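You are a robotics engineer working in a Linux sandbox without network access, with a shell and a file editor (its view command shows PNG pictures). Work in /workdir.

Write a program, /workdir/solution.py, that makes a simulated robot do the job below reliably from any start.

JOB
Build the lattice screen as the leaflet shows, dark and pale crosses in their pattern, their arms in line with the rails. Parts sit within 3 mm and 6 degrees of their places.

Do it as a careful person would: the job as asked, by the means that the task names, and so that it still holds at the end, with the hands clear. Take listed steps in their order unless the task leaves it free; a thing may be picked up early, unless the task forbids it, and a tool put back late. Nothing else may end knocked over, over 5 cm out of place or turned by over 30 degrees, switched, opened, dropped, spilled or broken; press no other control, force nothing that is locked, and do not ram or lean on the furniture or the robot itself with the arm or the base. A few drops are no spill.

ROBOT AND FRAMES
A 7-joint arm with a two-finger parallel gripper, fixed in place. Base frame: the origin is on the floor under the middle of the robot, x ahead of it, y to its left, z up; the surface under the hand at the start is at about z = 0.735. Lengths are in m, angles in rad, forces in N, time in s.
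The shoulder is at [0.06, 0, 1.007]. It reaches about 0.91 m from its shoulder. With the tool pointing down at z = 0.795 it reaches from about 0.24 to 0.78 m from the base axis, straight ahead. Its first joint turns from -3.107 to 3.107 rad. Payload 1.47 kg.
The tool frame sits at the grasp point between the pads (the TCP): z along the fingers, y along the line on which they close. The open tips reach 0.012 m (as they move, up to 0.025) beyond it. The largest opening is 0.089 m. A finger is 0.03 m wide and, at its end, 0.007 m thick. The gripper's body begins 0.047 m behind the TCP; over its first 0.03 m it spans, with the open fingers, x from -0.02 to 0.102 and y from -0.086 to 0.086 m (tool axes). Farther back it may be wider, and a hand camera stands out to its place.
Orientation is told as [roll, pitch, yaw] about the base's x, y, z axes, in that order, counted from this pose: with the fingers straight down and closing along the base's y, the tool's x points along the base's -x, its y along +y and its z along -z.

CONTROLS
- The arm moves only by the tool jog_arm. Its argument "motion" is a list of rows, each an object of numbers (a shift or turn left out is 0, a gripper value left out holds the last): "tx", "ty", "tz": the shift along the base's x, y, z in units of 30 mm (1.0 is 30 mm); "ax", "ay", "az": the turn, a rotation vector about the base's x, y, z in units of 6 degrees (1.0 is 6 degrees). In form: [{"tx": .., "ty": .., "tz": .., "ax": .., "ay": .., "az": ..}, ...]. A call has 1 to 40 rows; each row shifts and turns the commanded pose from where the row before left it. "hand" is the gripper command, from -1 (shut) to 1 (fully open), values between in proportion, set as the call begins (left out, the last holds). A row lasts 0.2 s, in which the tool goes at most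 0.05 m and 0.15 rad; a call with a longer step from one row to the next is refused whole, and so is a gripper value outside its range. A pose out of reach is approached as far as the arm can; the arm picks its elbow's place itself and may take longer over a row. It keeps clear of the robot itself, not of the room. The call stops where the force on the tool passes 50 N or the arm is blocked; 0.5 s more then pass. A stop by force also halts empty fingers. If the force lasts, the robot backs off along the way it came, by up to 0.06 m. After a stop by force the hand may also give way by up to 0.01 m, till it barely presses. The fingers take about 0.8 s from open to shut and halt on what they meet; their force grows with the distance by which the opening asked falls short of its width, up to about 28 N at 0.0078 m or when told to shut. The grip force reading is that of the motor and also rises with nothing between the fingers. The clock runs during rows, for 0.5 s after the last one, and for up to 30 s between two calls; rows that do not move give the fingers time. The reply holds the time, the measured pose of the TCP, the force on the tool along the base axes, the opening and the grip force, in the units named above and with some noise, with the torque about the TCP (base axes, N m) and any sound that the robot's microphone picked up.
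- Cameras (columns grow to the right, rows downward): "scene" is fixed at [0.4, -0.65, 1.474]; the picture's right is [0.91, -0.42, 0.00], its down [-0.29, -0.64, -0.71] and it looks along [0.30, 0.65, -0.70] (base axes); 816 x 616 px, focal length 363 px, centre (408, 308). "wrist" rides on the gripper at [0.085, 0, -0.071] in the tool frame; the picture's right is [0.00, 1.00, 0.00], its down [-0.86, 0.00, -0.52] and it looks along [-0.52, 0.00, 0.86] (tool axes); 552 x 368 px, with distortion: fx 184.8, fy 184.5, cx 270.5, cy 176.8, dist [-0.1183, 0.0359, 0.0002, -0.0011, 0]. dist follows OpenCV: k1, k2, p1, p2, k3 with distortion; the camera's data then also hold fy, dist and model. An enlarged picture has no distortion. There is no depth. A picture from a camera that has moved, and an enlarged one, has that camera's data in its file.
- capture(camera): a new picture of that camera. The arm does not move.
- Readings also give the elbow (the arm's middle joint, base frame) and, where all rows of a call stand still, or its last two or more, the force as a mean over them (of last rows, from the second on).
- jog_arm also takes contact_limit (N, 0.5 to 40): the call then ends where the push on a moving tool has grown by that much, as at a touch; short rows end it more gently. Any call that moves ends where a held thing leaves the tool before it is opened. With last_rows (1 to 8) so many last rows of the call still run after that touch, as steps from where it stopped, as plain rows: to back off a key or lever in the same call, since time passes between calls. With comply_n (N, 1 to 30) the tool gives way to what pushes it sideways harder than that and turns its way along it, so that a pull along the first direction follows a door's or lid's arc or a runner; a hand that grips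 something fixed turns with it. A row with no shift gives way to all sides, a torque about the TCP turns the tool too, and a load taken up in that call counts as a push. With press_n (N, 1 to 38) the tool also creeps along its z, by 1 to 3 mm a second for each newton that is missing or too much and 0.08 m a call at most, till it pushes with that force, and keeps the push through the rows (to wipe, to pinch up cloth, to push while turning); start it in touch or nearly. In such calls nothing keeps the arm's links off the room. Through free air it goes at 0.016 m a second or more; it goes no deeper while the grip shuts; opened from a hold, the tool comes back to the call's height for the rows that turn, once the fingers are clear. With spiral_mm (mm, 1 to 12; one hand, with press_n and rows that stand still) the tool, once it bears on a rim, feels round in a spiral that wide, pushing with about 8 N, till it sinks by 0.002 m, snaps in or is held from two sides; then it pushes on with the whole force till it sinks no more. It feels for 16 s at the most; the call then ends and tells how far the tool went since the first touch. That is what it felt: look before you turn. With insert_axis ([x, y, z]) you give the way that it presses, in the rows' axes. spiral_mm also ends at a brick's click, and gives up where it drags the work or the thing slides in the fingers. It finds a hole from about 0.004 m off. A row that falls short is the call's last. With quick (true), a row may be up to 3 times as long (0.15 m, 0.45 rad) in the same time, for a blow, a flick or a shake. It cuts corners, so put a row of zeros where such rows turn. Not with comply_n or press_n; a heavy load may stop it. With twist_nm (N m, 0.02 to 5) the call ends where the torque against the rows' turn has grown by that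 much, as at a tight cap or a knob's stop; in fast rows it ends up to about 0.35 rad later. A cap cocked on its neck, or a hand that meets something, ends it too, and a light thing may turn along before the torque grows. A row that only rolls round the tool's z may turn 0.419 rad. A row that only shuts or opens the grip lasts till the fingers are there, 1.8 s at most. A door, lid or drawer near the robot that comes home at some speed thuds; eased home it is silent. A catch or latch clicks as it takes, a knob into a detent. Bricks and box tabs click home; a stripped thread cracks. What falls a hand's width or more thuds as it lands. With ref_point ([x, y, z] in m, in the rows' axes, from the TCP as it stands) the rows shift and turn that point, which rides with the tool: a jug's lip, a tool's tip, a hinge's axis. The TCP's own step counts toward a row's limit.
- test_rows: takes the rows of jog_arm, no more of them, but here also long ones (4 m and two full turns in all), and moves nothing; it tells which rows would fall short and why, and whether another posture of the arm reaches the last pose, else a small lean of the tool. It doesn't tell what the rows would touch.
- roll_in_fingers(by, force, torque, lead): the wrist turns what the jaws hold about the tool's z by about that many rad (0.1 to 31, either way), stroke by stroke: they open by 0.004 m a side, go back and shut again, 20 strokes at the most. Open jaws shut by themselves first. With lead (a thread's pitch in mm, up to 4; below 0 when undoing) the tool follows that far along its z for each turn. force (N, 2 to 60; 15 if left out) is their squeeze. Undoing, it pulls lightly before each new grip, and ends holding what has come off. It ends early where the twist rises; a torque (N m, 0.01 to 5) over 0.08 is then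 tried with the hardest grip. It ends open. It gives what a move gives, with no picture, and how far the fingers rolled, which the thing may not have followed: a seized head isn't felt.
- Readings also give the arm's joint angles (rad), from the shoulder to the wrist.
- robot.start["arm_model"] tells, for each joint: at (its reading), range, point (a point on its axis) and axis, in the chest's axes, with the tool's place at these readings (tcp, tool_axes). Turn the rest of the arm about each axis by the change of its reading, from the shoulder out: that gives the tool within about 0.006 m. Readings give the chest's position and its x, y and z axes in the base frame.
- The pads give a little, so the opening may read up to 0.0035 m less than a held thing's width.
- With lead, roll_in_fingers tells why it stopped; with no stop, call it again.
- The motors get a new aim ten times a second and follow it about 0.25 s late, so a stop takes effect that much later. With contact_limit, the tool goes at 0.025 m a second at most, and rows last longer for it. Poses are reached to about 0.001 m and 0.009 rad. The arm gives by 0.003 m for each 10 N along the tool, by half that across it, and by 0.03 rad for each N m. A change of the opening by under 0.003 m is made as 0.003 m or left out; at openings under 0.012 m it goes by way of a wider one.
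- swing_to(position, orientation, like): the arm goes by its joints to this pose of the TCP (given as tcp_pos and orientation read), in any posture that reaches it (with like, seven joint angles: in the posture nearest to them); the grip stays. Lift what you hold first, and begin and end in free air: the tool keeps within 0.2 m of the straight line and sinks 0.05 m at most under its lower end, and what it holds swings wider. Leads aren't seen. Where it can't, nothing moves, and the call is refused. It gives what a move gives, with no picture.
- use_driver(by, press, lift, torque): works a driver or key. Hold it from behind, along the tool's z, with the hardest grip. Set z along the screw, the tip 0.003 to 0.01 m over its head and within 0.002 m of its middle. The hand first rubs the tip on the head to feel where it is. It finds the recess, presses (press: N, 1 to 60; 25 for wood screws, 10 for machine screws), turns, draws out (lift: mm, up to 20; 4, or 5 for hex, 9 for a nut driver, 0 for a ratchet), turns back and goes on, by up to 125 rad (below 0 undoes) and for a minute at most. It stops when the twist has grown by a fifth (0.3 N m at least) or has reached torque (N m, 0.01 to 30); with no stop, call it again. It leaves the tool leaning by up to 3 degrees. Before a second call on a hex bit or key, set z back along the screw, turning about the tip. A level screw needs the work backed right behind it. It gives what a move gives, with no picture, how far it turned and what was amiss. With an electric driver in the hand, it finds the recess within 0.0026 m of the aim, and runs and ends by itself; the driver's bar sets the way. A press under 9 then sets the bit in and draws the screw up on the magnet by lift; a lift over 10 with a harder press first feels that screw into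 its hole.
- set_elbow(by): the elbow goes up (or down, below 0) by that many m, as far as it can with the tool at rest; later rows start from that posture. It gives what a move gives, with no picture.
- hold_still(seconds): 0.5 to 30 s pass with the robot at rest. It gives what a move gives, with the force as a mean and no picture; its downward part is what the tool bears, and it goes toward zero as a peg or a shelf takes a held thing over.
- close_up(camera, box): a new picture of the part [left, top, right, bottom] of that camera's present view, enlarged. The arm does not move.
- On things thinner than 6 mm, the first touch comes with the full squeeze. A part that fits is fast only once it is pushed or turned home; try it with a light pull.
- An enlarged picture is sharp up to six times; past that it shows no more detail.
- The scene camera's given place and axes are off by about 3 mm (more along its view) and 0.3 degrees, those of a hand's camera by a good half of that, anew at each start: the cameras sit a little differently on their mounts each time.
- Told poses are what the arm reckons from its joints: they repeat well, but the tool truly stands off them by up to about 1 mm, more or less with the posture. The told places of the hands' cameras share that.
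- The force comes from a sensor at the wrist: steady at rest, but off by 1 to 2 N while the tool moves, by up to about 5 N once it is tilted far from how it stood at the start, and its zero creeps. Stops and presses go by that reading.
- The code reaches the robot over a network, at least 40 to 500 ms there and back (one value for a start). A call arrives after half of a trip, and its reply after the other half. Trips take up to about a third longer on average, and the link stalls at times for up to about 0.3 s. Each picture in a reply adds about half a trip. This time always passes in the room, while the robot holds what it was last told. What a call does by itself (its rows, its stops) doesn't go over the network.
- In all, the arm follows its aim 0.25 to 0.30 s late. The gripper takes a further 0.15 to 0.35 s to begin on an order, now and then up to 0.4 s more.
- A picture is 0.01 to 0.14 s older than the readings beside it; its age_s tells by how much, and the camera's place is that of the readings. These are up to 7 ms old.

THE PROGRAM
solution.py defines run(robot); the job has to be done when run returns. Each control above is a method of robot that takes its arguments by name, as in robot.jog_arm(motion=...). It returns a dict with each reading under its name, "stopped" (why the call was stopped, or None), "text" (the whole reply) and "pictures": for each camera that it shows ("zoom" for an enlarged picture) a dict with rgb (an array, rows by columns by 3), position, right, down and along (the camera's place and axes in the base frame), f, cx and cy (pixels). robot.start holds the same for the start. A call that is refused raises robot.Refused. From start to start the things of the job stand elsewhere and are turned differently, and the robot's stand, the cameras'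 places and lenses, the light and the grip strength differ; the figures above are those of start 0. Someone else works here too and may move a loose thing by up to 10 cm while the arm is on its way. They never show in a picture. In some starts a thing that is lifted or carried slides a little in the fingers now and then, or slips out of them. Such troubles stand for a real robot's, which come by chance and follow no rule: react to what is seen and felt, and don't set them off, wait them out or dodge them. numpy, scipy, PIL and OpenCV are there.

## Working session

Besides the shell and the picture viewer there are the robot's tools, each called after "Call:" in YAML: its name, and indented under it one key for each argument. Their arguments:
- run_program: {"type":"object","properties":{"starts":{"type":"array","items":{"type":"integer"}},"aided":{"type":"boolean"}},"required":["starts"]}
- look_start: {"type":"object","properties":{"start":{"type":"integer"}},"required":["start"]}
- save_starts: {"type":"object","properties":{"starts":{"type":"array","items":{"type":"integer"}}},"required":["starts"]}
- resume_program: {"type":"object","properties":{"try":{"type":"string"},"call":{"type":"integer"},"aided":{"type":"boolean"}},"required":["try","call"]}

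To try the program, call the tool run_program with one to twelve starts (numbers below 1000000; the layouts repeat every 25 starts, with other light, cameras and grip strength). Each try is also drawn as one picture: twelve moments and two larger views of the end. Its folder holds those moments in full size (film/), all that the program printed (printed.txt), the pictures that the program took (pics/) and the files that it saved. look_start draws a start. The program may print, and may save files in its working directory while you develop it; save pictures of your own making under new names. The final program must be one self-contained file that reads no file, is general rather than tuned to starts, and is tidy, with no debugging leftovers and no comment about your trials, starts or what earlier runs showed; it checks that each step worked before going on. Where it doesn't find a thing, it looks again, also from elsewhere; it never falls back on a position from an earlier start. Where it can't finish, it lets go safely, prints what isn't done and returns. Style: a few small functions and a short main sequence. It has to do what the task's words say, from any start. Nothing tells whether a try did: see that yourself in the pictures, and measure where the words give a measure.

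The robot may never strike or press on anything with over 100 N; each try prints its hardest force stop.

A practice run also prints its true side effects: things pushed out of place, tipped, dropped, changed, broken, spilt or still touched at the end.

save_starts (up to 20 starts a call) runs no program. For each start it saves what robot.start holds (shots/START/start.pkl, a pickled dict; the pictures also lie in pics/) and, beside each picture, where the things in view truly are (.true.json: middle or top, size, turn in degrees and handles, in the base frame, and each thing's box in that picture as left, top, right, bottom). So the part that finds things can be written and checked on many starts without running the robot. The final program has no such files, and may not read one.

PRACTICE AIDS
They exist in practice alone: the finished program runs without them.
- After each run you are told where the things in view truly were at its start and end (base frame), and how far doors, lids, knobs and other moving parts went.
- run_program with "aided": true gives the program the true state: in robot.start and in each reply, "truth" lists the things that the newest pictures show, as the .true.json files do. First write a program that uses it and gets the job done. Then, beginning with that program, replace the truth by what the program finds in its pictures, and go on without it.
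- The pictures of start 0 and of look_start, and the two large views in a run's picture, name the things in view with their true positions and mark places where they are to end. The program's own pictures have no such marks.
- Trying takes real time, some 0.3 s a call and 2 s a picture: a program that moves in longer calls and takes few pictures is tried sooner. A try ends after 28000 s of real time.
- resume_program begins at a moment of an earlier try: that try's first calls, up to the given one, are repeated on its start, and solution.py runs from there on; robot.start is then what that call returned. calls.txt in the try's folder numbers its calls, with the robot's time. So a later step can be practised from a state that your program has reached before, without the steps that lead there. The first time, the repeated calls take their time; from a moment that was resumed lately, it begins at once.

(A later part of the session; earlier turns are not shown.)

View /workdir/runs/030_start24/film.png

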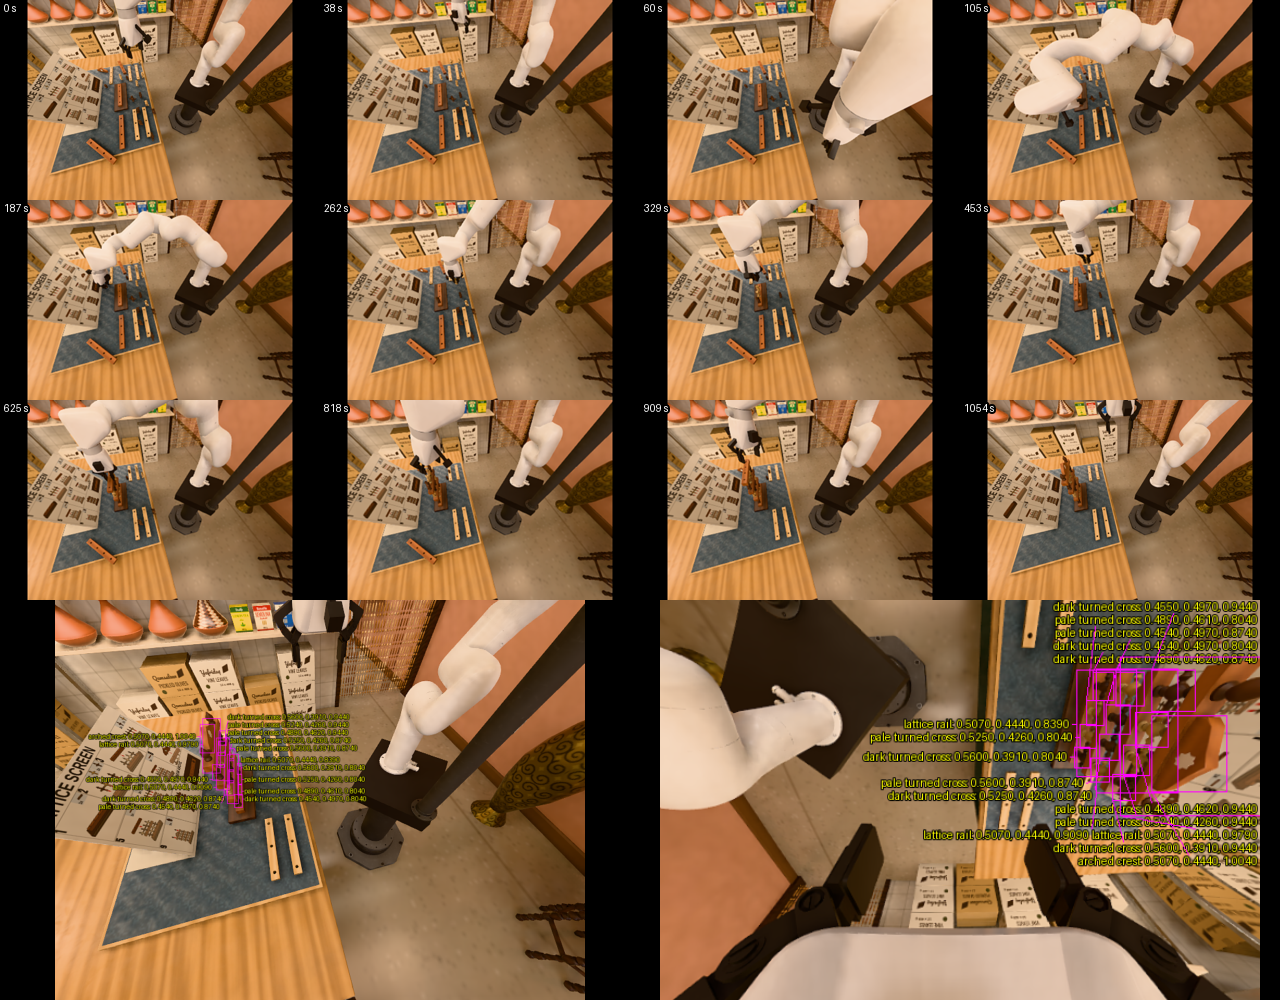

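View /workdir/m.png

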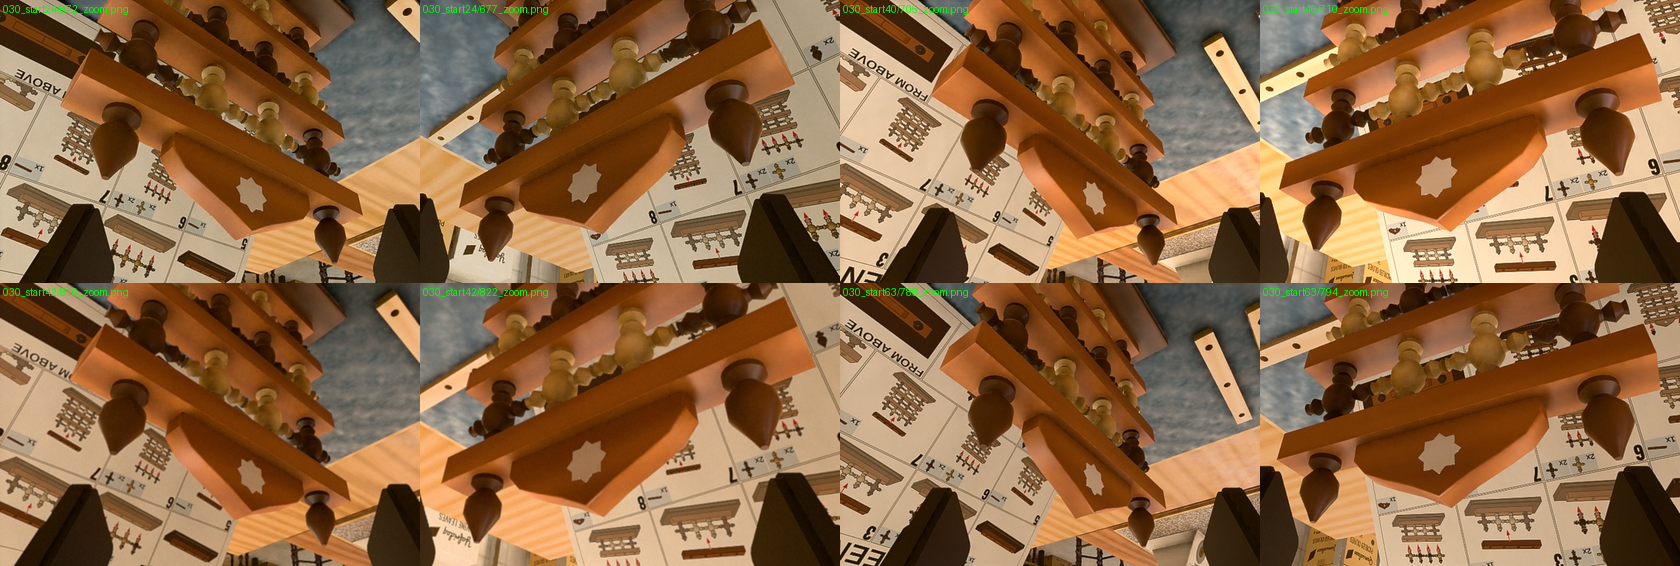

